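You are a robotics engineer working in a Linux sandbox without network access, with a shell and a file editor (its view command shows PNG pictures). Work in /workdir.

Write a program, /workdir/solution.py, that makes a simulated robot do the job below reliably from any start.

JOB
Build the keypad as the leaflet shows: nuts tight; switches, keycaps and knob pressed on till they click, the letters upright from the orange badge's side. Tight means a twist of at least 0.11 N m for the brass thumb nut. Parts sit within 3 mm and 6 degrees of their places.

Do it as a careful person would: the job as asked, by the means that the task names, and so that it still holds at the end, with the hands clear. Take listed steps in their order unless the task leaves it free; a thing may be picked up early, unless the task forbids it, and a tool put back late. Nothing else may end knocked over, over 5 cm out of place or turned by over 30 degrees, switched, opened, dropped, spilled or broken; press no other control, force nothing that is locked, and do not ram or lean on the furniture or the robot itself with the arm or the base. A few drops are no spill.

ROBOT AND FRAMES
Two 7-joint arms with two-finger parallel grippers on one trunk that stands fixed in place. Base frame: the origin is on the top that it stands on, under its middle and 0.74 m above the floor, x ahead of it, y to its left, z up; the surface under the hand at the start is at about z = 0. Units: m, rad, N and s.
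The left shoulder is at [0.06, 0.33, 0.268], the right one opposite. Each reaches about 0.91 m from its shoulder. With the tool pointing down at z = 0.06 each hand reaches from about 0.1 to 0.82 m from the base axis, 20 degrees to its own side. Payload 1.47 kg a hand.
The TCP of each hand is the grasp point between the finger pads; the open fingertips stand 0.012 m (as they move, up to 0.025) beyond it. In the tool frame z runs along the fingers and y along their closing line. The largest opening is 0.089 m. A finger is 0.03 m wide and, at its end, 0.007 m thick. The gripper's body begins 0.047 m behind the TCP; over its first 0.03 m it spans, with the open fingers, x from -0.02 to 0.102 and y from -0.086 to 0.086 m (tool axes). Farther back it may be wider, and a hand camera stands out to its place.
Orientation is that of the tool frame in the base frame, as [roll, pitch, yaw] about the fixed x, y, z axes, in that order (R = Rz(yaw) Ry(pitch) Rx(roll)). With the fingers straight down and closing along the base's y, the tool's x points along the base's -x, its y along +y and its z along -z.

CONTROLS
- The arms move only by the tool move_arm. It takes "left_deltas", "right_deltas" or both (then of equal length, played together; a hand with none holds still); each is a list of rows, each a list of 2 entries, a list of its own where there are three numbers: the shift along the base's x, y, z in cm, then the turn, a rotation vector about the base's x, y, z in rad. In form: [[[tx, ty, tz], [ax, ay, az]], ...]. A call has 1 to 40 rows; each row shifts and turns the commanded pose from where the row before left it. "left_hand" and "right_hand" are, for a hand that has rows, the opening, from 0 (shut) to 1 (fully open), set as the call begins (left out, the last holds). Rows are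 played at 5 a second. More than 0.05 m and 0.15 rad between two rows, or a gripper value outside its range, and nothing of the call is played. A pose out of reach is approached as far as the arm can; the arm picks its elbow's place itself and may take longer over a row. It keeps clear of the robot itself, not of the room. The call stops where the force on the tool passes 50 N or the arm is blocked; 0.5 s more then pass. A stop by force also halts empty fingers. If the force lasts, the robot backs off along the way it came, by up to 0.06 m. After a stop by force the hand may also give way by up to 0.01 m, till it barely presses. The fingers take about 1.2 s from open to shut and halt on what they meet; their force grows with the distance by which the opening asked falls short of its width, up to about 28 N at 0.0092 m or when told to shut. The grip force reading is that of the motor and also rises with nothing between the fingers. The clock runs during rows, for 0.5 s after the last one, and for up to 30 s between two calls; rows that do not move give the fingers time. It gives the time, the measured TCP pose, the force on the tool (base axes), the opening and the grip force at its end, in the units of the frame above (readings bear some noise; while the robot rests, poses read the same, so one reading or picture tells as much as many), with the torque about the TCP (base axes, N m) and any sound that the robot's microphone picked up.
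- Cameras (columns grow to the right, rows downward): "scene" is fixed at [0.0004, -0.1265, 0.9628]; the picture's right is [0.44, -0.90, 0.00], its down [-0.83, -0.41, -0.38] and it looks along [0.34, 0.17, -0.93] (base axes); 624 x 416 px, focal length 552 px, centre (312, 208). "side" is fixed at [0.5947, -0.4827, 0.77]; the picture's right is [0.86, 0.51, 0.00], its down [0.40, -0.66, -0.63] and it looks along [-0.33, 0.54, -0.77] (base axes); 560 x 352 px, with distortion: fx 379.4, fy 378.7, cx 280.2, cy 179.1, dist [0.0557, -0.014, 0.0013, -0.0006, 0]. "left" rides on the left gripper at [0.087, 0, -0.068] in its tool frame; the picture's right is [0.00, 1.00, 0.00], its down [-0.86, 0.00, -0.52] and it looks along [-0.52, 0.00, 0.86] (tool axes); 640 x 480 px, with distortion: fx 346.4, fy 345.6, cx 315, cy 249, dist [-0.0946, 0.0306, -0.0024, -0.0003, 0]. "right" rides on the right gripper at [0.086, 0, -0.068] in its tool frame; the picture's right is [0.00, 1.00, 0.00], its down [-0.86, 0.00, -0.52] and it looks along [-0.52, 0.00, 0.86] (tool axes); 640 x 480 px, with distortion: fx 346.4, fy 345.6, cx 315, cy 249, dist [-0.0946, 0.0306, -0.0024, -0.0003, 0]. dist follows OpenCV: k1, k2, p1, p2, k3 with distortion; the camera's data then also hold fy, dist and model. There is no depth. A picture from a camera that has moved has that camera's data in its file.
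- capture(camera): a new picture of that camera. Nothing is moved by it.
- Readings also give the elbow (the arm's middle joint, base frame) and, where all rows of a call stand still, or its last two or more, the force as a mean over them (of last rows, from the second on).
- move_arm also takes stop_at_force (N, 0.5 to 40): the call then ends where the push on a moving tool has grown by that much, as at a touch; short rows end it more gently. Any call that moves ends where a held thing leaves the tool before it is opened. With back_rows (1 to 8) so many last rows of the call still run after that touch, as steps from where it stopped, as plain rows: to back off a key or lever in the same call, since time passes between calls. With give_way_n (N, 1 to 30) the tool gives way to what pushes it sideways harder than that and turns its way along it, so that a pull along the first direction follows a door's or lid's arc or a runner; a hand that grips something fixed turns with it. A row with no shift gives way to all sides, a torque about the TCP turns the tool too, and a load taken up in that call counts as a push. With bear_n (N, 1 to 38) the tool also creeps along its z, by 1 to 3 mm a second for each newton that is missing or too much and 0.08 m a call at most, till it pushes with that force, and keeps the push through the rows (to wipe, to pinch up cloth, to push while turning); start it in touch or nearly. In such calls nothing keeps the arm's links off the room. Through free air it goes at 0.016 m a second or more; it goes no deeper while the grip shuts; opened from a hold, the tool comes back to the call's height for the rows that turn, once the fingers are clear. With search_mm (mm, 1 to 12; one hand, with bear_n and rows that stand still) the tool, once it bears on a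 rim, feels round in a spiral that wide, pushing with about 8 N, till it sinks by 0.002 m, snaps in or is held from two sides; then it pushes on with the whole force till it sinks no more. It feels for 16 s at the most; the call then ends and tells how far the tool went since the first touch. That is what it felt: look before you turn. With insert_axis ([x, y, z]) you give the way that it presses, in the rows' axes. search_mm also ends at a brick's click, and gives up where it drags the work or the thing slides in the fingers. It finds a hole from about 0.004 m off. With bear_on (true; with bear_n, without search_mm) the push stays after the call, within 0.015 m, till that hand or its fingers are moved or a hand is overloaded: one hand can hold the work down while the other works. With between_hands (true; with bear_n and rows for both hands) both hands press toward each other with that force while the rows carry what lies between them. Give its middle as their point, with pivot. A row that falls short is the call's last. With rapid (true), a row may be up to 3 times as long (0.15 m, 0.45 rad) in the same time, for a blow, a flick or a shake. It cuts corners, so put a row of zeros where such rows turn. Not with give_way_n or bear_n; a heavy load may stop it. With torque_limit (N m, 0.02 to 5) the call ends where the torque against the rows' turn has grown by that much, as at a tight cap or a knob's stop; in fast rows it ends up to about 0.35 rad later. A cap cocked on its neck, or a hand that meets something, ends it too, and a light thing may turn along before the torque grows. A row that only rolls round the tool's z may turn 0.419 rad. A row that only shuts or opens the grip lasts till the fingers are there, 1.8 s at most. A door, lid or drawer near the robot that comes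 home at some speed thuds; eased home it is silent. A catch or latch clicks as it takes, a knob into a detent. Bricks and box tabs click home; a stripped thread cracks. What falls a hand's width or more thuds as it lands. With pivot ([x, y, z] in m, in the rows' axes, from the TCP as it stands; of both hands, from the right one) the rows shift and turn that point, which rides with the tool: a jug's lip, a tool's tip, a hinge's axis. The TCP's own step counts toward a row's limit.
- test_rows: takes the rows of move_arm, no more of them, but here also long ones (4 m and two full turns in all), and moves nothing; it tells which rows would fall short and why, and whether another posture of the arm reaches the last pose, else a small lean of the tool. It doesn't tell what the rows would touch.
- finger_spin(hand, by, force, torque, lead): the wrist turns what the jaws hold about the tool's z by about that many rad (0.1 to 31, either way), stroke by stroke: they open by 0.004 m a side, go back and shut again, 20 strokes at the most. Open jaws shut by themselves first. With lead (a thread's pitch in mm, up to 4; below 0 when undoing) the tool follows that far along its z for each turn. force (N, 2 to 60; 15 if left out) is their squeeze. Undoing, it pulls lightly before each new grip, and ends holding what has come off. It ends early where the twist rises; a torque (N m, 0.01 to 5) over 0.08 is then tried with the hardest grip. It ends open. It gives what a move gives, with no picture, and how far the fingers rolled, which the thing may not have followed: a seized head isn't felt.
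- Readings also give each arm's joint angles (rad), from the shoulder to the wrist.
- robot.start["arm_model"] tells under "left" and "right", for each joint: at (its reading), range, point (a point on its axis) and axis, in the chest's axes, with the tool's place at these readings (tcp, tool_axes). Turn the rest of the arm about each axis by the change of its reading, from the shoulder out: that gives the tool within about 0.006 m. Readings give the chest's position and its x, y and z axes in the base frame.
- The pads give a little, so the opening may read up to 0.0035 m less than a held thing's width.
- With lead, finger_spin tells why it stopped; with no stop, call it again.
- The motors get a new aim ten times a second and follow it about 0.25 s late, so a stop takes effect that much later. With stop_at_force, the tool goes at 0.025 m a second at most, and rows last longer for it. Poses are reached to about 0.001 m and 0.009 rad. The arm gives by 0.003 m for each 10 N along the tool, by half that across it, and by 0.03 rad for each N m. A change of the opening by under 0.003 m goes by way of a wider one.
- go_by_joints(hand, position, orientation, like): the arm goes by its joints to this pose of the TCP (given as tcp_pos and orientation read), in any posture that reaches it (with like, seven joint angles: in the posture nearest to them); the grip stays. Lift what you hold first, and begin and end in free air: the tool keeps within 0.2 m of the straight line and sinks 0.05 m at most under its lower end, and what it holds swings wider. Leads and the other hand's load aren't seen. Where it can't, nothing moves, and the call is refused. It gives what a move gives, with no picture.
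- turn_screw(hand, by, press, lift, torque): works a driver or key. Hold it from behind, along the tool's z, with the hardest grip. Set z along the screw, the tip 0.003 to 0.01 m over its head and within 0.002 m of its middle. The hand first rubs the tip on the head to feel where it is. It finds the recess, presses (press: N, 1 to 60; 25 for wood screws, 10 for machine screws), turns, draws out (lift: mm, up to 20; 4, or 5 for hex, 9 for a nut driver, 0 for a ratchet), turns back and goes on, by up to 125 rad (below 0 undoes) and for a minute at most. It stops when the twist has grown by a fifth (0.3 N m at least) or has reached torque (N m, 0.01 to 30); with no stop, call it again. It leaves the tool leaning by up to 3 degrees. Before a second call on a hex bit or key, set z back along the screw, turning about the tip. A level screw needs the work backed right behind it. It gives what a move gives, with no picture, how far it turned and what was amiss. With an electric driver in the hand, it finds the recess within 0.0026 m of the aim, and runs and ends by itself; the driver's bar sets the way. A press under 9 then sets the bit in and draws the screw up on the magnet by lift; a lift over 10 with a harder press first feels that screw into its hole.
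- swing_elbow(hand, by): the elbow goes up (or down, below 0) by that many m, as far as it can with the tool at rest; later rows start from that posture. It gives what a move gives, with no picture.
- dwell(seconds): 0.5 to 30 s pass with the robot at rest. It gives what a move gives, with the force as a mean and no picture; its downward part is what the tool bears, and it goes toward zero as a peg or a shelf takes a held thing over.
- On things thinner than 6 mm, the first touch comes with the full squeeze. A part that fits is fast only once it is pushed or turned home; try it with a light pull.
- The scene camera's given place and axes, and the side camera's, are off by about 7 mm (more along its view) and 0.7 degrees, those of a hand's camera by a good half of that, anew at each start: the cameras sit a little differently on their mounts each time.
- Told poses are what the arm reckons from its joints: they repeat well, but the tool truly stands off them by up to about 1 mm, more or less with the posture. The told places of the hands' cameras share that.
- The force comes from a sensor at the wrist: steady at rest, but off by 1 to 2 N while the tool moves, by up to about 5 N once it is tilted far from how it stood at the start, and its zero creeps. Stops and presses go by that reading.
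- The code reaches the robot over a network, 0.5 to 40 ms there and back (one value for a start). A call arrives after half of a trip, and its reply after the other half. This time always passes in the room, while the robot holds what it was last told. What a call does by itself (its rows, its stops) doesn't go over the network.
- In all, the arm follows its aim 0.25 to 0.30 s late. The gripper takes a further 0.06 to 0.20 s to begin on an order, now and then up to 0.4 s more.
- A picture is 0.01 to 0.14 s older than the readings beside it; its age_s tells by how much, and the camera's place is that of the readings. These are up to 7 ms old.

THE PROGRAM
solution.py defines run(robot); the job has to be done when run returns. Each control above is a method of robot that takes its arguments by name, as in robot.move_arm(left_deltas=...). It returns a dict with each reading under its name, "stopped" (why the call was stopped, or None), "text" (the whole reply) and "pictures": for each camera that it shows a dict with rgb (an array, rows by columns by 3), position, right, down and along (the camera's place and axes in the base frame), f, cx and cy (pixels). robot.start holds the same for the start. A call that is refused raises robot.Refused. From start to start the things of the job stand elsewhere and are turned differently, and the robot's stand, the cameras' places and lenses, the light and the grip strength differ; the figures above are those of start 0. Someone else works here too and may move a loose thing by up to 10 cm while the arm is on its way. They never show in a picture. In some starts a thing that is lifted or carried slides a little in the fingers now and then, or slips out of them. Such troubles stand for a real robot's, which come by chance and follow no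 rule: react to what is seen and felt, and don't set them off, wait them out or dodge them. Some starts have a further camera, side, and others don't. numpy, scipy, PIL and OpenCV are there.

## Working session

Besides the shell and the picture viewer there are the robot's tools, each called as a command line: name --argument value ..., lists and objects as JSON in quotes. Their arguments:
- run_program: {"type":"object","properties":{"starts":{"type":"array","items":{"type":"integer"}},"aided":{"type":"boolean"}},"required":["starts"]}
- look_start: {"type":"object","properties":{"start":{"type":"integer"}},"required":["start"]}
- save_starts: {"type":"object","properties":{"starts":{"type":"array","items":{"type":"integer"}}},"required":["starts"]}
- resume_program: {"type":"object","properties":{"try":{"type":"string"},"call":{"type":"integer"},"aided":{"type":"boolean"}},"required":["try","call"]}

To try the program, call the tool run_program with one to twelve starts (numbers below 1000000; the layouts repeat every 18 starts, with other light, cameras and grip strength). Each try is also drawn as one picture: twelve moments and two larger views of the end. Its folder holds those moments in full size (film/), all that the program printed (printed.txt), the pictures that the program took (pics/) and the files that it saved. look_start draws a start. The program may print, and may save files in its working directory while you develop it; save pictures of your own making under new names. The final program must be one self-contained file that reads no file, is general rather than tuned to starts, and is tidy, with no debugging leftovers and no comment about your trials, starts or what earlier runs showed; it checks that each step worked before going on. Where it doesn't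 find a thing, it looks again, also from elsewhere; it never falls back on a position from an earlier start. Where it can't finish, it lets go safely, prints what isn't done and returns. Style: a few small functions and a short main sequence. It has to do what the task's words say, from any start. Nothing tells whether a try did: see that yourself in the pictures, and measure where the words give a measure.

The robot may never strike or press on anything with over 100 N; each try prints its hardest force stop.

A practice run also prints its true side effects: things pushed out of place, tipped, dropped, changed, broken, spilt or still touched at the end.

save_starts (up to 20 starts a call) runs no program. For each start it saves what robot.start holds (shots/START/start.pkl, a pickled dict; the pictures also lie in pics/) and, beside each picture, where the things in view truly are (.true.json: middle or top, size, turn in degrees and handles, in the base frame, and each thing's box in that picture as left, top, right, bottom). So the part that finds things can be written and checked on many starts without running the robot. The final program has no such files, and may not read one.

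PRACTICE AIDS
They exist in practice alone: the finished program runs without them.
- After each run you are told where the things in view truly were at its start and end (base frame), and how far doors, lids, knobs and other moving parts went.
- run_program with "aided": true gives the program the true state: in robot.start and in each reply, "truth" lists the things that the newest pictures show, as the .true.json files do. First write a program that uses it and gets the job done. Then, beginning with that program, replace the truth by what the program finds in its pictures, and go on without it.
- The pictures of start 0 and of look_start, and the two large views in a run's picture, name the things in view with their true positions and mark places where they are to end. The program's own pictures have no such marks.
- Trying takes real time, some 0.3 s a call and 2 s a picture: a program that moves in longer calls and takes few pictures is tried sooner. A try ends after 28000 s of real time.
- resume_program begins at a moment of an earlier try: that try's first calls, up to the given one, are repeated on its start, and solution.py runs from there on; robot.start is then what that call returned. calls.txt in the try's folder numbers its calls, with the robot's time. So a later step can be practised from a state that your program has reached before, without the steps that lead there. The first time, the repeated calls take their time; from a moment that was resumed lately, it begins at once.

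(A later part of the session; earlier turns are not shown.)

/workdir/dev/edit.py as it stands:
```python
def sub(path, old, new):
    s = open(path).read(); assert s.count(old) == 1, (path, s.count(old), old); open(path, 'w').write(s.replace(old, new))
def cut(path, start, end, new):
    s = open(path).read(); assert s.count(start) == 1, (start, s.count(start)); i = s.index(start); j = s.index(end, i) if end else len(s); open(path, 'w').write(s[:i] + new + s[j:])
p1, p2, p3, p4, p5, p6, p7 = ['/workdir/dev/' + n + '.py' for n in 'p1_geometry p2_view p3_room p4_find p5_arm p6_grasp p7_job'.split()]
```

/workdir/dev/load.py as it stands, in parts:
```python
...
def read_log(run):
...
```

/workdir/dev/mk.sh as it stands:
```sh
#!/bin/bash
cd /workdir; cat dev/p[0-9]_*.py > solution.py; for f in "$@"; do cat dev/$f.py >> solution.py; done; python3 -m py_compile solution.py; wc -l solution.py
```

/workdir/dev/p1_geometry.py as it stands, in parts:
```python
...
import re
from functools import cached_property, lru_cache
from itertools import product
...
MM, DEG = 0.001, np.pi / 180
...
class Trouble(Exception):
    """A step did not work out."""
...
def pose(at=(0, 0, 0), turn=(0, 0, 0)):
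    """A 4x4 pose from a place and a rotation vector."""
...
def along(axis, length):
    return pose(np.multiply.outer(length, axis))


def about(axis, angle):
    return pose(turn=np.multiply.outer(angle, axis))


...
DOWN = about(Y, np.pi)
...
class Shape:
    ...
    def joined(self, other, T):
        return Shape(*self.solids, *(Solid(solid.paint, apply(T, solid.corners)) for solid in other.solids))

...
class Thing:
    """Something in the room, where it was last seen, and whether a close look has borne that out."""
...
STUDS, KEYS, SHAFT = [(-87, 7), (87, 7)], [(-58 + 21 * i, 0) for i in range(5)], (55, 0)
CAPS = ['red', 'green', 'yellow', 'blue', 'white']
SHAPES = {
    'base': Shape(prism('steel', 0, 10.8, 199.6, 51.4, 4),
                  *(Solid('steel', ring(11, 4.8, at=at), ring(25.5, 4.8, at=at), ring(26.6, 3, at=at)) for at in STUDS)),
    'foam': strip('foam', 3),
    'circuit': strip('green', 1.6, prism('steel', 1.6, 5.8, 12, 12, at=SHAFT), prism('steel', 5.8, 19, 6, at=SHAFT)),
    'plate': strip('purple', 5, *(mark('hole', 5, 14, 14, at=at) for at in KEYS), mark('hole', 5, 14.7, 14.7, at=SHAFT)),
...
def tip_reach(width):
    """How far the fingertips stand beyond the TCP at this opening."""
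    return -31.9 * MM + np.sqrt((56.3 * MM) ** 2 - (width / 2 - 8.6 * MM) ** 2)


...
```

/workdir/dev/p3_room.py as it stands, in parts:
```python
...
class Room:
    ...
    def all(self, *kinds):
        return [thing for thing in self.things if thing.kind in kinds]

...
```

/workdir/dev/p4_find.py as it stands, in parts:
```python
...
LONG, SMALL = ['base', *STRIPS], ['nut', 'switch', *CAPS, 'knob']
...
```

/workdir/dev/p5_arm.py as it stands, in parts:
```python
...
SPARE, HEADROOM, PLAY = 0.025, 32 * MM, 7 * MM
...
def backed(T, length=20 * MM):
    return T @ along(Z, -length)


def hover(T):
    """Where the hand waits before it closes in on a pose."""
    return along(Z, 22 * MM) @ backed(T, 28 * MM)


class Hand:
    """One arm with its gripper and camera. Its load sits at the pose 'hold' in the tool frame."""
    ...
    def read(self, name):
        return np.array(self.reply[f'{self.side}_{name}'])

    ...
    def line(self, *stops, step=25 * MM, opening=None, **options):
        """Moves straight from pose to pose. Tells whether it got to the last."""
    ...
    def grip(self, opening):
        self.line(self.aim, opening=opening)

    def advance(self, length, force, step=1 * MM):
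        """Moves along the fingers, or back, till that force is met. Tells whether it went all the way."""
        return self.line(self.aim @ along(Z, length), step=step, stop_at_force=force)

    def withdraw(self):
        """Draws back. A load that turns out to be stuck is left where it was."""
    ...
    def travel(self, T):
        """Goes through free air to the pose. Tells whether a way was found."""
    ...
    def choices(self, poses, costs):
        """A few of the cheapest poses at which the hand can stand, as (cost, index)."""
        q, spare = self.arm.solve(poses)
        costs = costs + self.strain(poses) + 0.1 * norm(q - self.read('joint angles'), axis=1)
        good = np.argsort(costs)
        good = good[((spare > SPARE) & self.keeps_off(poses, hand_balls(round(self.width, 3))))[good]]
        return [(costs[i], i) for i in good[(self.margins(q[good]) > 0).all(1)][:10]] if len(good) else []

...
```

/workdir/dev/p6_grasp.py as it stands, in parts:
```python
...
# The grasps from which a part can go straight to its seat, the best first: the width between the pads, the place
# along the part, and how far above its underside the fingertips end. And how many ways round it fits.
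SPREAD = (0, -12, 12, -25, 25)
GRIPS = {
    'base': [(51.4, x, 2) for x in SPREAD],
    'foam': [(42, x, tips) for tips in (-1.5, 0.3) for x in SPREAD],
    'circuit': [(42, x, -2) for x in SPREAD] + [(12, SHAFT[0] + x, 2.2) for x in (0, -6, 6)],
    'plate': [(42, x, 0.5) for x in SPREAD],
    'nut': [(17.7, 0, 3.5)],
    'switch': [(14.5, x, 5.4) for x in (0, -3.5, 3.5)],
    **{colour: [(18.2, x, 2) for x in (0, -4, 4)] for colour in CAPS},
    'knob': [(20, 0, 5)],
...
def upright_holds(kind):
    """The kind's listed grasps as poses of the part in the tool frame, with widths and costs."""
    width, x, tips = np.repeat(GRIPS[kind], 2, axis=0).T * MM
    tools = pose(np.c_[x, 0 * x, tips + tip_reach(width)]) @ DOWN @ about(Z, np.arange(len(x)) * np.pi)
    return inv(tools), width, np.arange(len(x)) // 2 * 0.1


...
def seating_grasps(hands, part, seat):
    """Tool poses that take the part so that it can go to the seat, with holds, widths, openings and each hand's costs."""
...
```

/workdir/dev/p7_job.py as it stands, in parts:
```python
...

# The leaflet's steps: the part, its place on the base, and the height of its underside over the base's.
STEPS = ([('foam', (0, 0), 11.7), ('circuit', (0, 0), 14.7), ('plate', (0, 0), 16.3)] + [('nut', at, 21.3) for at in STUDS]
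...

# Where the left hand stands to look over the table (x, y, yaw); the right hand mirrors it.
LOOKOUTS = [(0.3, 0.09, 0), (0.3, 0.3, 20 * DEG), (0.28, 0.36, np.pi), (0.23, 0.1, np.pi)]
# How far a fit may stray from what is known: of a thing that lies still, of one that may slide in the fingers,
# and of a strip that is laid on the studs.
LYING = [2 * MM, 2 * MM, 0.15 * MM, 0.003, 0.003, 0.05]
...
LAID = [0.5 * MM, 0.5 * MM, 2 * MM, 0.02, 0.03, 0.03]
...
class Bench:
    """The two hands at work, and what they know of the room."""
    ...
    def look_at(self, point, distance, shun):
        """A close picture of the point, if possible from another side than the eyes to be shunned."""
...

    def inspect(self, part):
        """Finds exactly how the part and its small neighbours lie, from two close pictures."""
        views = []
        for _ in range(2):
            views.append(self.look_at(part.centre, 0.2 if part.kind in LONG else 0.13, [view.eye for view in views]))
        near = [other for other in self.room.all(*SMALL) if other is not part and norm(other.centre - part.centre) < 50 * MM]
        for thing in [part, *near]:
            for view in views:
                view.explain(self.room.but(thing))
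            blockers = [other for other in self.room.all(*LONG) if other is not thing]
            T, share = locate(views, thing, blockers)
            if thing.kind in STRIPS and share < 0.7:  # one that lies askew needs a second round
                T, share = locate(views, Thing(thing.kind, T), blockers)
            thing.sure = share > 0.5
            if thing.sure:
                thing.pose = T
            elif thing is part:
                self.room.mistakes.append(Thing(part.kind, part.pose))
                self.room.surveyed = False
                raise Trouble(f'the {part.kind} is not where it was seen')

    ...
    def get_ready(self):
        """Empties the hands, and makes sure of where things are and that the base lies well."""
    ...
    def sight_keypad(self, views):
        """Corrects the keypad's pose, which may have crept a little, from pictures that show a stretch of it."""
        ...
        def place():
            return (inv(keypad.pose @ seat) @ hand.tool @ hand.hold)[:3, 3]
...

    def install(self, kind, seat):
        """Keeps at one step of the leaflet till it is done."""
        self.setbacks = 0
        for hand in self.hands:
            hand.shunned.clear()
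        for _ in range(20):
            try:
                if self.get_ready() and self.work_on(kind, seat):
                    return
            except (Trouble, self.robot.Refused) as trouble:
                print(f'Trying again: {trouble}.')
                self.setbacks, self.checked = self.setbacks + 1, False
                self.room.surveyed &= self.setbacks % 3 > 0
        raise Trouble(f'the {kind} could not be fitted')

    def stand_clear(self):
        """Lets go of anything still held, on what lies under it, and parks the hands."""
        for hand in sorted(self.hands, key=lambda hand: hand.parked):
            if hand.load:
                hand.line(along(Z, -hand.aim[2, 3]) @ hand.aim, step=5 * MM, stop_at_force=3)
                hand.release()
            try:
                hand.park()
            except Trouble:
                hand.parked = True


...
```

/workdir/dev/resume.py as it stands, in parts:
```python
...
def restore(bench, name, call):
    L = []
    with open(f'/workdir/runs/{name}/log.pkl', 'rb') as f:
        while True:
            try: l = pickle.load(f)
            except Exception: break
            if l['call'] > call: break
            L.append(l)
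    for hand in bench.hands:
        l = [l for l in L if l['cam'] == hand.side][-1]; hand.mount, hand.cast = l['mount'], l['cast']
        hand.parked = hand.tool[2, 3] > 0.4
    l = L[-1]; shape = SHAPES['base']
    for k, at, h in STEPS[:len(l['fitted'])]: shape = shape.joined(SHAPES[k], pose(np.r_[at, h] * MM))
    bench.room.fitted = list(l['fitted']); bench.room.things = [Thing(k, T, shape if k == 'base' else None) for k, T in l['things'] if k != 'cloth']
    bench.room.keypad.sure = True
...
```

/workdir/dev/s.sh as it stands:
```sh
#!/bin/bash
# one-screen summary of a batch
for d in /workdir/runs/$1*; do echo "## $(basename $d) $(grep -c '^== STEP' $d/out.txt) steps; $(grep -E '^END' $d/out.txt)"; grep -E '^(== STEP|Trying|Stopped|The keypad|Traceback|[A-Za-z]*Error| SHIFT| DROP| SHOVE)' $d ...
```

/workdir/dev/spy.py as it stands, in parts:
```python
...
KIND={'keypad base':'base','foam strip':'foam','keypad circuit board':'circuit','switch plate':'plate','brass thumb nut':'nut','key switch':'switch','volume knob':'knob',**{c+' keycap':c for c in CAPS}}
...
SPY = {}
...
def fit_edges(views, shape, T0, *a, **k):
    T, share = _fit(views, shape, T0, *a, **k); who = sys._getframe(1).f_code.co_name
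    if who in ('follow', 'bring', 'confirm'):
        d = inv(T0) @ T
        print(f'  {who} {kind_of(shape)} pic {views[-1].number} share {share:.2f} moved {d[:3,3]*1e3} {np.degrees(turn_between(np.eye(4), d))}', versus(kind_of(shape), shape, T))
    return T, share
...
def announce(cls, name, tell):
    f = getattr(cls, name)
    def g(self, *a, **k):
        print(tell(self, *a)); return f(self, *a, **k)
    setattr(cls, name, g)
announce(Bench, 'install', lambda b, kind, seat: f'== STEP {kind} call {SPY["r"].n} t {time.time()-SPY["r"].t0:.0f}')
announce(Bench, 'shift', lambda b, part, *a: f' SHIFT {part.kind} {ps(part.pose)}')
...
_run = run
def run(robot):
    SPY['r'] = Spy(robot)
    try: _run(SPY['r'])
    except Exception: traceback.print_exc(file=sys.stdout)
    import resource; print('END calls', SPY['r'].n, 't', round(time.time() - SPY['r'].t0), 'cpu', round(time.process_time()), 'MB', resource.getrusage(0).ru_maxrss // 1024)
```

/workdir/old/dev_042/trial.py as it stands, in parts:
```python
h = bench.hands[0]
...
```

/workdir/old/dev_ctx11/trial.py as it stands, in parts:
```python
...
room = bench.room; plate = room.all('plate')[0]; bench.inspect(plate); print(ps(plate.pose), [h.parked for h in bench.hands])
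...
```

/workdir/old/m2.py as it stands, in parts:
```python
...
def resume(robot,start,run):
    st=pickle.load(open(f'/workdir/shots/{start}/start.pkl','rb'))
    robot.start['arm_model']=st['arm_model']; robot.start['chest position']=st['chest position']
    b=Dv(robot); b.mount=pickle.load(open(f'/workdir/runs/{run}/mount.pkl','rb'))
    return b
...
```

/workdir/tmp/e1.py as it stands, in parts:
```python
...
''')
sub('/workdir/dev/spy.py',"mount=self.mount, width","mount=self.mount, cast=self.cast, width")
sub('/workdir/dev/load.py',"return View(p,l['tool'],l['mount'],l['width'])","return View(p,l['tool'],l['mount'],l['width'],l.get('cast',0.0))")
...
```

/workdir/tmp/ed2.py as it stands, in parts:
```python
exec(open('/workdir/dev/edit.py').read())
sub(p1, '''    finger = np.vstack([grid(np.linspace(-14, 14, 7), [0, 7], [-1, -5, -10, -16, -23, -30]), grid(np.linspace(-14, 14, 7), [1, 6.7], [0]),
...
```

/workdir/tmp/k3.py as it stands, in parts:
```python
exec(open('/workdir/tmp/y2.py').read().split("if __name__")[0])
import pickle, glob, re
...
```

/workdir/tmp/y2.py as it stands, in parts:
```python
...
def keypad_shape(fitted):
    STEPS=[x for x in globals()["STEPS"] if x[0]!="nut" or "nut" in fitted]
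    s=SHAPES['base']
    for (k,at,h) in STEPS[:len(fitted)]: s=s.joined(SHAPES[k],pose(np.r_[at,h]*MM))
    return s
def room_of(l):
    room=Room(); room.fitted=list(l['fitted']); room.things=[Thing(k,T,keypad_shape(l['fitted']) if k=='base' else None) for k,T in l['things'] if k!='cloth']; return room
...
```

```bash
cd /workdir; cat > tmp/ed3.py <<'EOF'
exec(open('/workdir/dev/edit.py').read())
sub(p1, "from functools import cached_property, lru_cache", "from functools import cached_property, lru_cache, partial")
sub(p6, "# along the part, and how far above its underside the fingertips end. And how many ways round it fits.",
        "# along the part, and how far above its underside the fingertips end. And how many ways round it fits.\n"
        "# Beside a fitted neighbour a part is held at the pads' edge, so that they cannot pinch the neighbour too.")
sub(p6, "for x in (0, -3.5, 3.5)]", "for x in (0, -6, 6)]")
sub(p6, "for x in (0, -4, 4)] for colour", "for x in (0, -6.5, 6.5)] for colour")
cut(p7, "# The leaflet's steps:", "# Where the left hand stands", '''# The leaflet's steps: the part, its places on the base, and the height of its underside over the base's.
LEAFLET = [('foam', [(0, 0)], 11.7), ('circuit', [(0, 0)], 14.7), ('plate', [(0, 0)], 16.3), ('nut', STUDS, 21.3),
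           ('switch', KEYS, 16.9), *((cap, [at], 29.3) for cap, at in zip(CAPS, KEYS)), ('knob', [SHAFT], 25.3)]
STEPS = [(kind, pose(np.r_[at, height] * MM)) for kind, places, height in LEAFLET for at in places]

''')
sub(p7, "# and of a strip that is laid on the studs.", "# and of one that is laid in its place.")
sub(p7, '''    def inspect(self, part):
        """Finds exactly how the part and its small neighbours lie, from two close pictures."""
        views = []
        for _ in range(2):
            views.append(self.look_at(part.centre, 0.2 if part.kind in LONG else 0.13, [view.eye for view in views]))
''', '''    def two_views(self, point, distance):
        first = self.look_at(point, distance, [])
        return [first, self.look_at(point, distance, [first.eye])]

    def inspect(self, part):
        """Finds exactly how the part and its small neighbours lie, from two close pictures."""
        views = self.two_views(part.centre, 0.2 if part.kind in LONG else 0.13)
''')
cut(p7, "    def install(self, kind, seat):", "    def stand_clear(self):", '''    def push_home(self, part):
        """Presses on a keycap or the knob with the shut fingertips."""
        tools = part.pose @ along(Z, 2 * part.shape.half[2] + tip_reach(0) + 8 * MM) @ about(Z, np.array([-90, 90]) * DEG) @ DOWN
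        options = [(cost, i, hand) for hand in self.hands for cost, i in hand.options(tools, 0.0, MM, 0.4 * hand.parked)]
        for _, i, hand in sorted(options, key=lambda option: option[0]):
            if hand.travel(hover(tools[i])):
                hand.grip(0)
                hand.line(tools[i], step=5 * MM, stop_at_force=4)
                hand.advance(14 * MM, force=15, step=0.5 * MM)
                return hand.withdraw()

    def review(self):
        """Looks whether the keycaps and the knob still sit home, and presses again on any that stands proud."""
        keypad = self.room.keypad
        views = self.two_views(keypad.centre, 0.15)
        self.sight_keypad(views)
        parts = [Thing(kind, keypad.pose @ seat) for kind, seat in STEPS if kind in (*CAPS, 'knob')]
        fits = [fit_edges(views, part.shape, part.pose, LAID, [other for other in parts if other is not part]) for part in parts]
        rises = [T[2, 3] - part.pose[2, 3] for part, (T, _) in zip(parts, fits)]
        proud = [part for part, rise, (_, share) in zip(parts, rises, fits) if share < 0.3 or rise > sorted(rises)[1] + 1.3 * MM]
        for part in proud:
            self.push_home(part)
        if proud:
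            raise Trouble('not seen to sit home: ' + ', '.join(part.kind for part in proud))
        return True

    def keep_at(self, step, tries):
        """Tries a step, with the hands empty and the base in order, till it is done. Tells whether it is."""
        self.setbacks = 0
        for hand in self.hands:
            hand.shunned.clear()
        for _ in range(tries):
            try:
                if self.get_ready() and step():
                    return True
            except (Trouble, self.robot.Refused) as trouble:
                print(f'Setback: {trouble}.')
                self.setbacks, self.checked = self.setbacks + 1, False
                self.room.surveyed &= self.setbacks % 3 > 0
        return False

''')
cut(p7, "def run(robot):", None, '''def run(robot):
    bench = Bench(robot)
    bench.stand_clear()
    if not all(bench.keep_at(partial(bench.work_on, kind, seat), tries=20) for kind, seat in STEPS):
        print('Not done: still to be fitted are', ', '.join(kind for kind, _ in STEPS[len(bench.room.fitted):]))
    elif not bench.keep_at(bench.review, tries=4):
        print('Not done: a keycap or the knob does not seem to sit home.')
    else:
        print('The keypad is built.')
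    bench.stand_clear()
''')
sub('/workdir/dev/spy.py', '''announce(Bench, 'install', lambda b, kind, seat: f'== STEP {kind} call''', '''announce(Bench, 'push_home', lambda b, part: f' PUSH {part.kind}')
announce(Bench, 'keep_at', lambda b, step, *a: f'== STEP {getattr(step, "args", ["review"])[0]} call''')
sub('/workdir/dev/spy.py', "if who in ('follow', 'bring', 'confirm'):", "if who in ('follow', 'bring', 'confirm', 'review'):")
sub('/workdir/dev/resume.py', "for k, at, h in STEPS[:len(l['fitted'])]: shape = shape.joined(SHAPES[k], pose(np.r_[at, h] * MM))", "for k, S in STEPS[:len(l['fitted'])]: shape = shape.joined(SHAPES[k], S)")
sub('/workdir/tmp/y2.py', "for (k,at,h) in STEPS[:len(fitted)]: s=s.joined(SHAPES[k],pose(np.r_[at,h]*MM))", "for k,S in STEPS[:len(fitted)]: s=s.joined(SHAPES[k],S)")
s=open('/workdir/dev/s.sh').read().replace('Trying again: ','Setback: ').replace('Trying|Stopped','Setback|Not done'); open('/workdir/dev/s.sh','w').write(s)
EOF
python3 tmp/ed3.py
cat > dev/sabot.py <<'EOF'


def truths(tag):
    print(' TRUE', tag, ' '.join(f"{KIND[t['name']]} {t['centre'][2]*1e3:.1f}/{t['yaw']:.0f}/{t['tilt']}" for t in SPY['r'].truth if KIND.get(t['name']) in (*CAPS, 'knob')))
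def sabotage(bench):
    kind = str(np.random.default_rng().choice(['red', 'green', 'yellow', 'blue', 'white', 'knob', 'red', 'white'])); print(' SABOTAGE', kind)
    seat = dict(STEPS)[kind]; holds, widths, _ = upright_holds(kind)
    x = {'red': -5, 'white': 2, 'knob': 5}.get(kind, float(np.random.default_rng().choice([-4, 4])))
    tools = bench.room.keypad.pose @ seat @ along(X, x * MM) @ inv(holds[:2])
    for hand in sorted(bench.hands, key=lambda h: h.parked):
        for _, i in hand.choices(hover(tools), 0.0):
            if hand.travel(hover(tools[i])):
                hand.line(backed(tools[i]), step=6 * MM, opening=widths[0] + PLAY)
                hand.advance(20 * MM, force=4, step=4 * MM)
                hand.grip(widths[0] - 12 * MM)
                hand.line(backed(hand.aim, 4.5 * MM), step=0.5 * MM)
                hand.grip(widths[0] + PLAY)
                hand.withdraw()
                return
_keep = Bench.keep_at
def keep_at(self, step, tries):
    ok = _keep(self, step, tries=tries)
    if tries < 10:
        truths('after review')
        sabotage(self)
        ok = _keep(self, step, tries=tries)
        truths('after repair')
    return ok
Bench.keep_at = keep_at
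_push = Bench.push_home
def push_home(self, part): truths('before push'); return _push(self, part)
Bench.push_home = push_home
EOF
dev/mk.sh spy sabot; cat dev/fake.py | head -60; python3 - <<'EOF'
exec(open('/workdir/tmp/y2.py').read().split("if __name__")[0])
import pickle
start=pickle.load(open('/workdir/shots/1009/start.pkl','rb'))
for run_ in ('041_start181','041_start193','041_start196'):
    L=read_log(run_)
    class R: pass
    r=R(); r.start=start
    for n in (6,7,10,11,12,15):
        l=[l for l in L if len(l['fitted'])==n][0]; room=room_of(l)
        H=Hand(r,'right',room); Lh=Hand(r,'left',room); H.other=Lh; Lh.other=H
        kind,seat=STEPS[n]; part=room.all(kind)[0]
        g=seating_grasps([Lh,H],part,room.keypad.pose@seat); k=len(GRIPS[kind])*2
        print(run_,n,kind,g[4][:,:k].round(2).tolist())
    room.things=[t for t in room.things if t.kind not in ('knob',)]; room.keypad.shape=keypad_shape(['nut']*16)
    for kind,seat in STEPS[10:]:
        part=Thing(kind,room.keypad.pose@seat)
        tools = part.pose @ along(Z, 2 * part.shape.half[2] + tip_reach(0) + 8 * MM) @ about(Z, np.array([-90, 90]) * DEG) @ DOWN
        print(kind,[[ (round(c,2),int(i)) for c,i in h.options(tools,0.0,MM,0.4)] for h in (Lh,H)])
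EOF
```

```text
1753 solution.py
import pickle, numpy as np, sys, os
sys.path.insert(0,'/workdir'); os.chdir('/workdir/tmp')
import solution as S
from scipy.spatial.transform import Rotation
import json,glob
class Fake:
    class Refused(Exception): pass
    def __init__(s,n):
        s.start=pickle.load(open(f'/workdir/shots/{n}/start.pkl','rb')); s.st=dict(s.start); s.st['text']=''; s.st['stopped']=None
        j=json.load(open(glob.glob(f'/workdir/shots/{n}/**/*scene*.true.json',recursive=True)[0])); s.start['truth']=s.st['truth']=j if isinstance(j,list) else j['things']
    def capture(s,camera): return dict(pictures={camera:s.start['pictures'][camera]},truth=s.start['truth'])
    def move_arm(s,**k): return dict(s.st)
    def go_by_joints(s,hand,position,orientation,like):
        s.st[hand+'_tcp_pos']=position; s.st[hand+'_orientation']=orientation; s.st[hand+'_joint angles']=like; return dict(s.st)
S.run(Fake(int(sys.argv[1])))
041_start181 6 switch [[inf, inf, 0.1, 0.1, 0.2, 0.2], [inf, inf, 0.1, 0.1, 0.2, 0.2]]
041_start181 7 switch [[inf, inf, 0.1, 0.1, 0.2, 0.2], [inf, inf, 0.1, 0.1, 0.2, 0.2]]
041_start181 10 red [[0.0, 0.0, 0.1, 0.1, 0.2, 0.2], [0.07, 0.07, 0.19, 0.19, 0.26, 0.26]]
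041_start181 11 green [[inf, inf, inf, inf, 0.2, 0.2], [inf, inf, inf, inf, 0.21, 0.21]]
041_start181 12 yellow [[inf, inf, inf, inf, 0.2, 0.2], [inf, inf, inf, inf, 0.2, 0.2]]
041_start181 15 knob [[0.06, 0.06], [0.0, 0.0]]
red [[(np.float64(0.4), 1), (np.float64(0.71), 0)], [(np.float64(0.47), 1), (np.float64(0.78), 0)]]
green [[(np.float64(0.4), 1), (np.float64(0.71), 0)], [(np.float64(0.42), 1), (np.float64(0.73), 0)]]
yellow [[(np.float64(0.4), 1), (np.float64(0.71), 0)], [(np.float64(0.4), 1), (np.float64(0.71), 0)]]
blue [[(np.float64(0.4), 1), (np.float64(0.71), 0)], [(np.float64(0.4), 1), (np.float64(0.71), 0)]]
white [[(np.float64(0.4), 1), (np.float64(0.71), 0)], [(np.float64(0.4), 1), (np.float64(0.71), 0)]]
knob [[(np.float64(0.46), 1), (np.float64(0.78), 0)], [(np.float64(0.4), 1), (np.float64(0.71), 0)]]
041_start193 6 switch [[inf, inf, 0.1, 0.1, 0.2, 0.2], [inf, inf, 0.1, 0.1, 0.2, 0.2]]
041_start193 7 switch [[inf, inf, 0.1, 0.1, 0.2, 0.2], [inf, inf, 0.1, 0.1, 0.2, 0.2]]
041_start193 10 red [[0.0, 0.0, 0.1, 0.1, 0.2, 0.2], [0.0, 0.0, 0.1, 0.1, 0.2, 0.2]]
041_start193 11 green [[inf, inf, inf, inf, 0.2, 0.2], [inf, inf, inf, inf, 0.2, 0.2]]
041_start193 12 yellow [[inf, inf, inf, inf, 0.2, 0.2], [inf, inf, inf, inf, 0.2, 0.2]]
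041_start193 15 knob [[0.09, 0.09], [0.0, 0.0]]
red [[(np.float64(0.4), 1), (np.float64(0.71), 0)], [(np.float64(0.4), 1), (np.float64(0.71), 0)]]
green [[(np.float64(0.4), 1), (np.float64(0.71), 0)], [(np.float64(0.4), 1), (np.float64(0.71), 0)]]
yellow [[(np.float64(0.4), 1), (np.float64(0.71), 0)], [(np.float64(0.4), 1), (np.float64(0.71), 0)]]
blue [[(np.float64(0.4), 1), (np.float64(0.71), 0)], [(np.float64(0.4), 1), (np.float64(0.71), 0)]]
white [[(np.float64(0.41), 1), (np.float64(0.73), 0)], [(np.float64(0.4), 1), (np.float64(0.71), 0)]]
knob [[(np.float64(0.49), 1), (np.float64(0.8), 0)], [(np.float64(0.4), 1), (np.float64(0.71), 0)]]
041_start196 6 switch [[inf, inf, 0.1, 0.1, 0.2, 0.2], [inf, inf, 0.1, 0.1, 0.2, 0.2]]
041_start196 7 switch [[inf, inf, 0.1, 0.1, 0.2, 0.2], [inf, inf, 0.1, 0.1, 0.2, 0.2]]
041_start196 10 red [[0.0, 0.0, 0.1, 0.1, 0.2, 0.2], [0.0, 0.0, 0.1, 0.1, 0.2, 0.2]]
041_start196 11 green [[inf, inf, inf, inf, 0.2, 0.2], [inf, inf, inf, inf, 0.2, 0.2]]
041_start196 12 yellow [[inf, inf, inf, inf, 0.2, 0.2], [inf, inf, inf, inf, 0.2, 0.2]]
041_start196 15 knob [[0.16, 0.16], [0.0, 0.0]]
red [[(np.float64(0.4), 1), (np.float64(0.71), 0)], [(np.float64(0.4), 1), (np.float64(0.71), 0)]]
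green [[(np.float64(0.4), 1), (np.float64(0.71), 0)], [(np.float64(0.4), 1), (np.float64(0.71), 0)]]
yellow [[(np.float64(0.4), 1), (np.float64(0.71), 0)], [(np.float64(0.4), 1), (np.float64(0.71), 0)]]
blue [[(np.float64(0.44), 1), (np.float64(0.75), 0)], [(np.float64(0.4), 1), (np.float64(0.71), 0)]]
white [[(np.float64(0.49), 1), (np.float64(0.8), 0)], [(np.float64(0.4), 1), (np.float64(0.71), 0)]]
knob [[(np.float64(0.56), 1), (np.float64(0.88), 0)], [(np.float64(0.4), 1), (np.float64(0.71), 0)]]
```

run_program --starts '[242,235,238,243,244,247,250,251]' --aided true

```text
start 242: the program ran to its end; ended at 1274 s after 610 calls; force stops 0; side effects: none; picture: runs/045_start242/film.png
truly, at the start (base frame, m): keypad base middle [0.265, 0.0, 0.022], turned -90.0 degrees; foam strip middle [0.363, 0.07, 0.019], turned -90.0 degrees; keypad circuit board middle [0.363, -0.15, 0.027], turned -90.0 degrees; switch plate middle [0.285, 0.238, 0.02], turned 0.0 degrees; brass thumb nut middle [0.319, -0.018, 0.014], turned -88.0 degrees; brass thumb nut middle [0.183, -0.069, 0.014], turned 7.0 degrees; key switch middle [0.139, -0.038, 0.009], turned 49.0 degrees; key switch middle [0.051, -0.161, 0.008], turned -47.0 degrees; key switch middle [0.106, 0.001, 0.008], turned -48.0 degrees; key switch middle [0.19, -0.134, 0.016], turned 132.0 degrees; key switch middle [0.135, 0.164, 0.007], turned 92.0 degrees; red keycap middle [0.202, 0.075, 0.014], turned 16.0 degrees; green keycap middle [0.161, -0.244, 0.014], turned -163.0 degrees; yellow keycap middle [0.074, -0.2, 0.006], turned 134.0 degrees; blue keycap middle [0.305, -0.141, 0.014], turned 30.0 degrees; white keycap middle [0.109, 0.052, 0.006], turned 126.0 degrees
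truly, at the end (base frame, m): keypad base middle [0.265, 0.001, 0.022], turned -90.0 degrees; foam strip middle [0.265, 0.001, 0.021], turned -90.0 degrees; keypad circuit board middle [0.265, 0.001, 0.033], turned -90.0 degrees; switch plate middle [0.265, 0.001, 0.027], turned -90.0 degrees; brass thumb nut middle [0.271, 0.088, 0.035], turned -72.0 degrees; brass thumb nut middle [0.272, -0.086, 0.035], turned 26.0 degrees; key switch middle [0.264, 0.059, 0.033], turned 91.0 degrees; key switch middle [0.265, -0.025, 0.033], turned 91.0 degrees; key switch middle [0.265, -0.004, 0.033], turned -90.0 degrees; key switch middle [0.264, 0.017, 0.033], turned 0.0 degrees; key switch middle [0.264, 0.038, 0.033], turned 0.0 degrees; red keycap middle [0.264, 0.059, 0.043], turned -90.0 degrees; green keycap middle [0.264, 0.038, 0.043], turned -90.0 degrees; yellow keycap middle [0.264, 0.017, 0.043], turned -90.0 degrees; blue keycap middle [0.264, -0.004, 0.045], turned -89.0 degrees; white keycap middle [0.265, -0.025, 0.045], turned -91.0 degrees

start 235: the program ran to its end; ended at 1254 s after 606 calls; force stops 0; side effects: none; picture: runs/045_start235/film.png
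truly, at the start (base frame, m): keypad base middle [0.271, -0.022, 0.022], turned -159.0 degrees; foam strip middle [0.413, 0.12, 0.019], turned -90.0 degrees; keypad circuit board middle [0.413, -0.1, 0.027], turned -90.0 degrees; switch plate middle [0.335, 0.288, 0.02], turned 0.0 degrees; brass thumb nut middle [0.147, 0.194, 0.006], turned 110.0 degrees; brass thumb nut middle [0.235, 0.215, 0.014], turned 73.0 degrees; key switch middle [0.18, 0.274, 0.007], turned 159.0 degrees; key switch middle [0.135, 0.081, 0.008], turned -162.0 degrees; key switch middle [0.151, 0.352, 0.008], turned 106.0 degrees; key switch middle [0.255, -0.3, 0.008], turned 19.0 degrees; key switch middle [0.324, -0.159, 0.016], turned 18.0 degrees; red keycap middle [0.193, -0.157, 0.011], turned 125.0 degrees; green keycap middle [0.259, 0.077, 0.014], turned -16.0 degrees; yellow keycap middle [0.132, -0.19, 0.006], turned -134.0 degrees; blue keycap middle [0.256, -0.212, 0.014], turned -123.0 degrees; white keycap middle [0.294, -0.294, 0.006], turned 95.0 degrees
truly, at the end (base frame, m): keypad base middle [0.329, -0.001, 0.022], turned -90.0 degrees; foam strip middle [0.329, 0.0, 0.021], turned -90.0 degrees; keypad circuit board middle [0.329, 0.0, 0.033], turned -90.0 degrees; switch plate middle [0.329, -0.001, 0.027], turned -90.0 degrees; brass thumb nut middle [0.336, -0.088, 0.035], turned 117.0 degrees; brass thumb nut middle [0.337, 0.086, 0.035], turned 91.0 degrees; key switch middle [0.329, 0.015, 0.033], turned -180.0 degrees; key switch middle [0.329, 0.057, 0.033], turned 90.0 degrees; key switch middle [0.329, -0.027, 0.033], turned 90.0 degrees; key switch middle [0.329, -0.006, 0.033], turned -90.0 degrees; key switch middle [0.329, 0.036, 0.033],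 turned -90.0 degrees; red keycap middle [0.329, 0.057, 0.043], turned -90.0 degrees; green keycap middle [0.329, 0.036, 0.043], turned -91.0 degrees; yellow keycap middle [0.329, 0.015, 0.045], turned -90.0 degrees; blue keycap middle [0.329, -0.006, 0.043], turned -90.0 degrees; white keycap middle [0.329, -0.027, 0.043], turned -90.0 degrees

start 238: the program ran to its end; ended at 1116 s after 509 calls; force stops 0; side effects: none; picture: runs/045_start238/film.png
truly, at the start (base frame, m): keypad base middle [0.315, 0.0, 0.022], turned -90.0 degrees; foam strip middle [0.413, 0.07, 0.019], turned -90.0 degrees; keypad circuit board middle [0.413, -0.15, 0.027], turned -90.0 degrees; switch plate middle [0.335, 0.238, 0.02], turned 0.0 degrees; brass thumb nut middle [0.22, 0.297, 0.006], turned -108.0 degrees; brass thumb nut middle [0.127, -0.11, 0.006], turned 77.0 degrees; key switch middle [0.319, 0.191, 0.016], turned -125.0 degrees; key switch middle [0.184, -0.157, 0.008], turned -104.0 degrees; key switch middle [0.176, 0.126, 0.008], turned 19.0 degrees; key switch middle [0.129, -0.192, 0.008], turned 20.0 degrees; key switch middle [0.148, -0.233, 0.008], turned -63.0 degrees; red keycap middle [0.26, -0.317, 0.006], turned 102.0 degrees; green keycap middle [0.13, -0.149, 0.006], turned -35.0 degrees; yellow keycap middle [0.278, -0.209, 0.014], turned 51.0 degrees; blue keycap middle [0.429, -0.334, 0.006], turned -99.0 degrees; white keycap middle [0.295, -0.254, 0.014], turned 165.0 degrees
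truly, at the end (base frame, m): keypad base middle [0.314, 0.001, 0.022], turned -90.0 degrees; foam strip middle [0.314, 0.001, 0.021], turned -90.0 degrees; keypad circuit board middle [0.314, 0.001, 0.033], turned -91.0 degrees; switch plate middle [0.314, 0.001, 0.027], turned -91.0 degrees; brass thumb nut middle [0.322, 0.088, 0.035], turned -100.0 degrees; brass thumb nut middle [0.321, -0.086, 0.035], turned 106.0 degrees; key switch middle [0.315, 0.059, 0.033], turned -180.0 degrees; key switch middle [0.314, 0.017, 0.033], turned -1.0 degrees; key switch middle [0.314, 0.038, 0.033], turned 179.0 degrees; key switch middle [0.314, -0.004, 0.033], turned 179.0 degrees; key switch middle [0.314, -0.025, 0.033], turned -90.0 degrees; red keycap middle [0.315, 0.059, 0.043], turned -90.0 degrees; green keycap middle [0.314, 0.038, 0.043], turned -90.0 degrees; yellow keycap middle [0.314, 0.017, 0.043], turned -91.0 degrees; blue keycap middle [0.314, -0.004, 0.045], turned -84.0 degrees; white keycap middle [0.314, -0.025, 0.045], turned -91.0 degrees

start 243: the program ran to its end; ended at 1228 s after 582 calls; force stops 0; side effects: none; picture: runs/045_start243/film.png
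truly, at the start (base frame, m): keypad base middle [0.341, 0.135, 0.022], turned -97.0 degrees; foam strip middle [0.413, 0.12, 0.019], turned -90.0 degrees; keypad circuit board middle [0.413, -0.1, 0.027], turned -90.0 degrees; switch plate middle [0.335, 0.288, 0.02], turned 0.0 degrees; brass thumb nut middle [0.201, 0.094, 0.014], turned 172.0 degrees; brass thumb nut middle [0.234, -0.061, 0.014], turned -126.0 degrees; key switch middle [0.281, 0.355, 0.007], turned -36.0 degrees; key switch middle [0.278, 0.224, 0.016], turned -133.0 degrees; key switch middle [0.331, -0.205, 0.016], turned 107.0 degrees; key switch middle [0.088, 0.096, 0.008], turned 79.0 degrees; key switch middle [0.248, -0.186, 0.016], turned -88.0 degrees; red keycap middle [0.21, -0.104, 0.014], turned 54.0 degrees; green keycap middle [0.157, 0.245, 0.006], turned -11.0 degrees; yellow keycap middle [0.499, -0.217, 0.006], turned -80.0 degrees; blue keycap middle [0.346, -0.113, 0.014], turned 170.0 degrees; white keycap middle [0.312, -0.258, 0.006], turned 67.0 degrees
truly, at the end (base frame, m): keypad base middle [0.338, 0.134, 0.022], turned -96.0 degrees; foam strip middle [0.338, 0.134, 0.021], turned -96.0 degrees; keypad circuit board middle [0.338, 0.134, 0.033], turned -96.0 degrees; switch plate middle [0.338, 0.134, 0.027], turned -96.0 degrees; brass thumb nut middle [0.355, 0.22, 0.035], turned 166.0 degrees; brass thumb nut middle [0.336, 0.047, 0.035], turned -137.0 degrees; key switch middle [0.342, 0.171, 0.033], turned -6.0 degrees; key switch middle [0.344, 0.192, 0.033], turned 174.0 degrees; key switch middle [0.335, 0.108, 0.033], turned -96.0 degrees; key switch middle [0.339, 0.15, 0.033], turned -6.0 degrees; key switch middle [0.337, 0.129, 0.033],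 turned -5.0 degrees; red keycap middle [0.344, 0.192, 0.043], turned -96.0 degrees; green keycap middle [0.342, 0.171, 0.043], turned -97.0 degrees; yellow keycap middle [0.339, 0.15, 0.043], turned -96.0 degrees; blue keycap middle [0.337, 0.129, 0.045], turned -95.0 degrees; white keycap middle [0.335, 0.108, 0.045], turned -101.0 degrees

start 244: the program ran to its end; ended at 1187 s after 569 calls; force stops 0; side effects: none; picture: runs/045_start244/film.png
truly, at the start (base frame, m): keypad base middle [0.271, -0.024, 0.021], turned 12.0 degrees; foam strip middle [0.413, -0.03, 0.019], turned -90.0 degrees; keypad circuit board middle [0.234, -0.373, 0.018], turned -145.0 degrees; switch plate middle [0.335, 0.138, 0.02], turned 0.0 degrees; brass thumb nut middle [0.176, 0.161, 0.006], turned -74.0 degrees; brass thumb nut middle [0.067, 0.081, 0.006], turned -78.0 degrees; key switch middle [0.36, 0.191, 0.009], turned 63.0 degrees; key switch middle [0.213, -0.218, 0.016], turned 174.0 degrees; key switch middle [0.409, 0.275, 0.008], turned 40.0 degrees; key switch middle [0.178, 0.086, 0.007], turned 172.0 degrees; key switch middle [0.09, -0.021, 0.008], turned -172.0 degrees; red keycap middle [0.217, -0.437, 0.006], turned 111.0 degrees; green keycap middle [0.463, -0.437, 0.006], turned 38.0 degrees; yellow keycap middle [0.336, -0.151, 0.014], turned -120.0 degrees; blue keycap middle [0.365, -0.277, 0.014], turned -175.0 degrees; white keycap middle [0.14, -0.01, 0.006], turned -158.0 degrees
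truly, at the end (base frame, m): keypad base middle [0.299, -0.009, 0.022], turned 58.0 degrees; foam strip middle [0.299, -0.009, 0.021], turned 58.0 degrees; keypad circuit board middle [0.299, -0.01, 0.033], turned 58.0 degrees; switch plate middle [0.299, -0.009, 0.027], turned 58.0 degrees; brass thumb nut middle [0.339, 0.068, 0.035], turned -48.0 degrees; brass thumb nut middle [0.247, -0.079, 0.035], turned -75.0 degrees; key switch middle [0.301, -0.005, 0.033], turned -122.0 degrees; key switch middle [0.268, -0.058, 0.033], turned -122.0 degrees; key switch middle [0.312, 0.013, 0.033], turned -31.0 degrees; key switch middle [0.279, -0.041, 0.033], turned 58.0 degrees; key switch middle [0.29, -0.023, 0.033], turned 149.0 degrees; red keycap middle [0.268, -0.058, 0.043], turned 58.0 degrees; green keycap middle [0.279, -0.041, 0.043], turned 57.0 degrees; yellow keycap middle [0.29, -0.023, 0.043], turned 58.0 degrees; blue keycap middle [0.301, -0.005, 0.045], turned 59.0 degrees; white keycap middle [0.312, 0.013, 0.045], turned 58.0 degrees

start 247: the program ran to its end; ended at 1117 s after 502 calls; force stops 0; side effects: none; picture: runs/045_start247/film.png
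truly, at the start (base frame, m): keypad base middle [0.143, 0.033, 0.014], turned -86.0 degrees; foam strip middle [0.413, 0.07, 0.019], turned -90.0 degrees; keypad circuit board middle [0.412, -0.267, 0.02], turned -89.0 degrees; switch plate middle [0.335, 0.238, 0.02], turned 0.0 degrees; brass thumb nut middle [0.293, 0.102, 0.014], turned -138.0 degrees; brass thumb nut middle [0.277, 0.334, 0.006], turned 134.0 degrees; key switch middle [0.222, -0.026, 0.016], turned -127.0 degrees; key switch middle [0.35, -0.117, 0.016], turned 129.0 degrees; key switch middle [0.224, 0.026, 0.016], turned -101.0 degrees; key switch middle [0.3, 0.191, 0.016], turned 17.0 degrees; key switch middle [0.138, -0.106, 0.008], turned 104.0 degrees; red keycap middle [0.363, 0.041, 0.014], turned 63.0 degrees; green keycap middle [0.363, 0.122, 0.014], turned 128.0 degrees; yellow keycap middle [0.483, -0.239, 0.006], turned 77.0 degrees; blue keycap middle [0.25, -0.309, 0.006], turned -28.0 degrees; white keycap middle [0.341, -0.046, 0.014], turned 75.0 degrees
truly, at the end (base frame, m): keypad base middle [0.278, -0.039, 0.022], turned -90.0 degrees; foam strip middle [0.278, -0.039, 0.021], turned -89.0 degrees; keypad circuit board middle [0.278, -0.039, 0.033], turned -90.0 degrees; switch plate middle [0.278, -0.039, 0.027], turned -90.0 degrees; brass thumb nut middle [0.284, 0.048, 0.035], turned 168.0 degrees; brass thumb nut middle [0.286, -0.126, 0.035], turned 139.0 degrees; key switch middle [0.278, -0.002, 0.033], turned -89.0 degrees; key switch middle [0.278, -0.023, 0.033], turned 0.0 degrees; key switch middle [0.277, 0.019, 0.033], turned 180.0 degrees; key switch middle [0.278, -0.065, 0.033], turned 0.0 degrees; key switch middle [0.278, -0.044, 0.033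], turned -89.0 degrees; red keycap middle [0.277, 0.019, 0.043], turned -90.0 degrees; green keycap middle [0.278, -0.002, 0.043], turned -90.0 degrees; yellow keycap middle [0.278, -0.023, 0.043], turned -89.0 degrees; blue keycap middle [0.278, -0.044, 0.045], turned -98.0 degrees; white keycap middle [0.278, -0.065, 0.043], turned -91.0 degrees

start 250: the program ran to its end; ended at 1361 s after 647 calls; force stops 0; side effects: none; picture: runs/045_start250/film.png
truly, at the start (base frame, m): keypad base middle [0.315, -0.05, 0.022], turned -90.0 degrees; foam strip middle [0.413, 0.02, 0.019], turned -90.0 degrees; keypad circuit board middle [0.413, -0.2, 0.027], turned -90.0 degrees; switch plate middle [0.335, 0.188, 0.02], turned 0.0 degrees; brass thumb nut middle [0.115, -0.012, 0.006], turned 108.0 degrees; brass thumb nut middle [0.22, 0.283, 0.006], turned -96.0 degrees; key switch middle [0.258, -0.009, 0.016], turned 19.0 degrees; key switch middle [0.122, -0.155, 0.008], turned -94.0 degrees; key switch middle [0.352, -0.297, 0.016], turned 163.0 degrees; key switch middle [0.368, -0.043, 0.016], turned 30.0 degrees; key switch middle [0.178, -0.326, 0.007], turned -48.0 degrees; red keycap middle [0.14, -0.236, 0.006], turned 66.0 degrees; green keycap middle [0.201, -0.183, 0.014], turned -54.0 degrees; yellow keycap middle [0.431, -0.366, 0.006], turned 72.0 degrees; blue keycap middle [0.187, -0.085, 0.006], turned 44.0 degrees; white keycap middle [0.241, -0.224, 0.014], turned -141.0 degrees
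truly, at the end (base frame, m): keypad base middle [0.314, -0.05, 0.022], turned -90.0 degrees; foam strip middle [0.314, -0.05, 0.021], turned -90.0 degrees; keypad circuit board middle [0.314, -0.05, 0.033], turned -90.0 degrees; switch plate middle [0.313, -0.05, 0.027], turned -90.0 degrees; brass thumb nut middle [0.321, 0.037, 0.035], turned 134.0 degrees; brass thumb nut middle [0.321, -0.137, 0.035], turned -86.0 degrees; key switch middle [0.313, 0.008, 0.033], turned 90.0 degrees; key switch middle [0.313, -0.034, 0.033], turned 90.0 degrees; key switch middle [0.314, -0.055, 0.033], turned -90.0 degrees; key switch middle [0.313, -0.013, 0.033], turned -90.0 degrees; key switch middle [0.314, -0.076, 0.033], turned -90.0 degrees; red keycap middle [0.313, 0.008, 0.043], turned -90.0 degrees; green keycap middle [0.313, -0.013, 0.043], turned -90.0 degrees; yellow keycap middle [0.313, -0.034, 0.043], turned -90.0 degrees; blue keycap middle [0.314, -0.055, 0.043], turned -90.0 degrees; white keycap middle [0.314, -0.076, 0.043], turned -90.0 degrees

start 251: the program ran to its end; ended at 2180 s after 369 calls; force stops 0; side effects: none; picture: runs/045_start251/film.png
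truly, at the start (base frame, m): keypad base middle [0.265, 0.0, 0.022], turned -90.0 degrees; foam strip middle [0.363, 0.07, 0.019], turned -90.0 degrees; keypad circuit board middle [0.344, -0.134, 0.026], turned -90.0 degrees; switch plate middle [0.285, 0.238, 0.02], turned 0.0 degrees; brass thumb nut middle [0.156, 0.357, 0.006], turned 138.0 degrees; brass thumb nut middle [0.122, -0.007, 0.006], turned 6.0 degrees; key switch middle [0.21, 0.157, 0.016], turned -94.0 degrees; key switch middle [0.212, -0.056, 0.016], turned -173.0 degrees; key switch middle [0.169, -0.26, 0.016], turned -18.0 degrees; key switch middle [0.102, -0.095, 0.008], turned 60.0 degrees; key switch middle [0.446, -0.236, 0.008], turned 67.0 degrees; red keycap middle [0.356, -0.356, 0.006], turned 57.0 degrees; green keycap middle [0.207, 0.042, 0.014], turned 49.0 degrees; yellow keycap middle [0.06, -0.117, 0.006], turned -41.0 degrees; blue keycap middle [0.144, 0.123, 0.012], turned -122.0 degrees; white keycap middle [0.391, -0.311, 0.006], turned -71.0 degrees
truly, at the end (base frame, m): keypad base middle [0.265, 0.0, 0.022], turned -91.0 degrees; foam strip middle [0.265, 0.001, 0.021], turned -91.0 degrees; keypad circuit board middle [0.265, 0.001, 0.033], turned -91.0 degrees; switch plate middle [0.265, 0.001, 0.027], turned -91.0 degrees; brass thumb nut middle [0.27, -0.087, 0.035], turned -106.0 degrees; brass thumb nut middle [0.272, 0.087, 0.035], turned 37.0 degrees; key switch middle [0.21, 0.157, 0.016], turned -94.0 degrees; key switch middle [0.212, -0.056, 0.016], turned -173.0 degrees; key switch middle [0.169, -0.26, 0.016], turned -18.0 degrees; key switch middle [0.102, -0.095, 0.008], turned 60.0 degrees; key switch middle [0.446, -0.236, 0.008], turned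 67.0 degrees; red keycap middle [0.356, -0.356, 0.006], turned 57.0 degrees; green keycap middle [0.207, 0.042, 0.014], turned 49.0 degrees; yellow keycap middle [0.06, -0.117, 0.006], turned -41.0 degrees; blue keycap middle [0.141, 0.123, 0.011], turned -119.0 degrees; white keycap middle [0.391, -0.311, 0.006], turned -71.0 degrees
```

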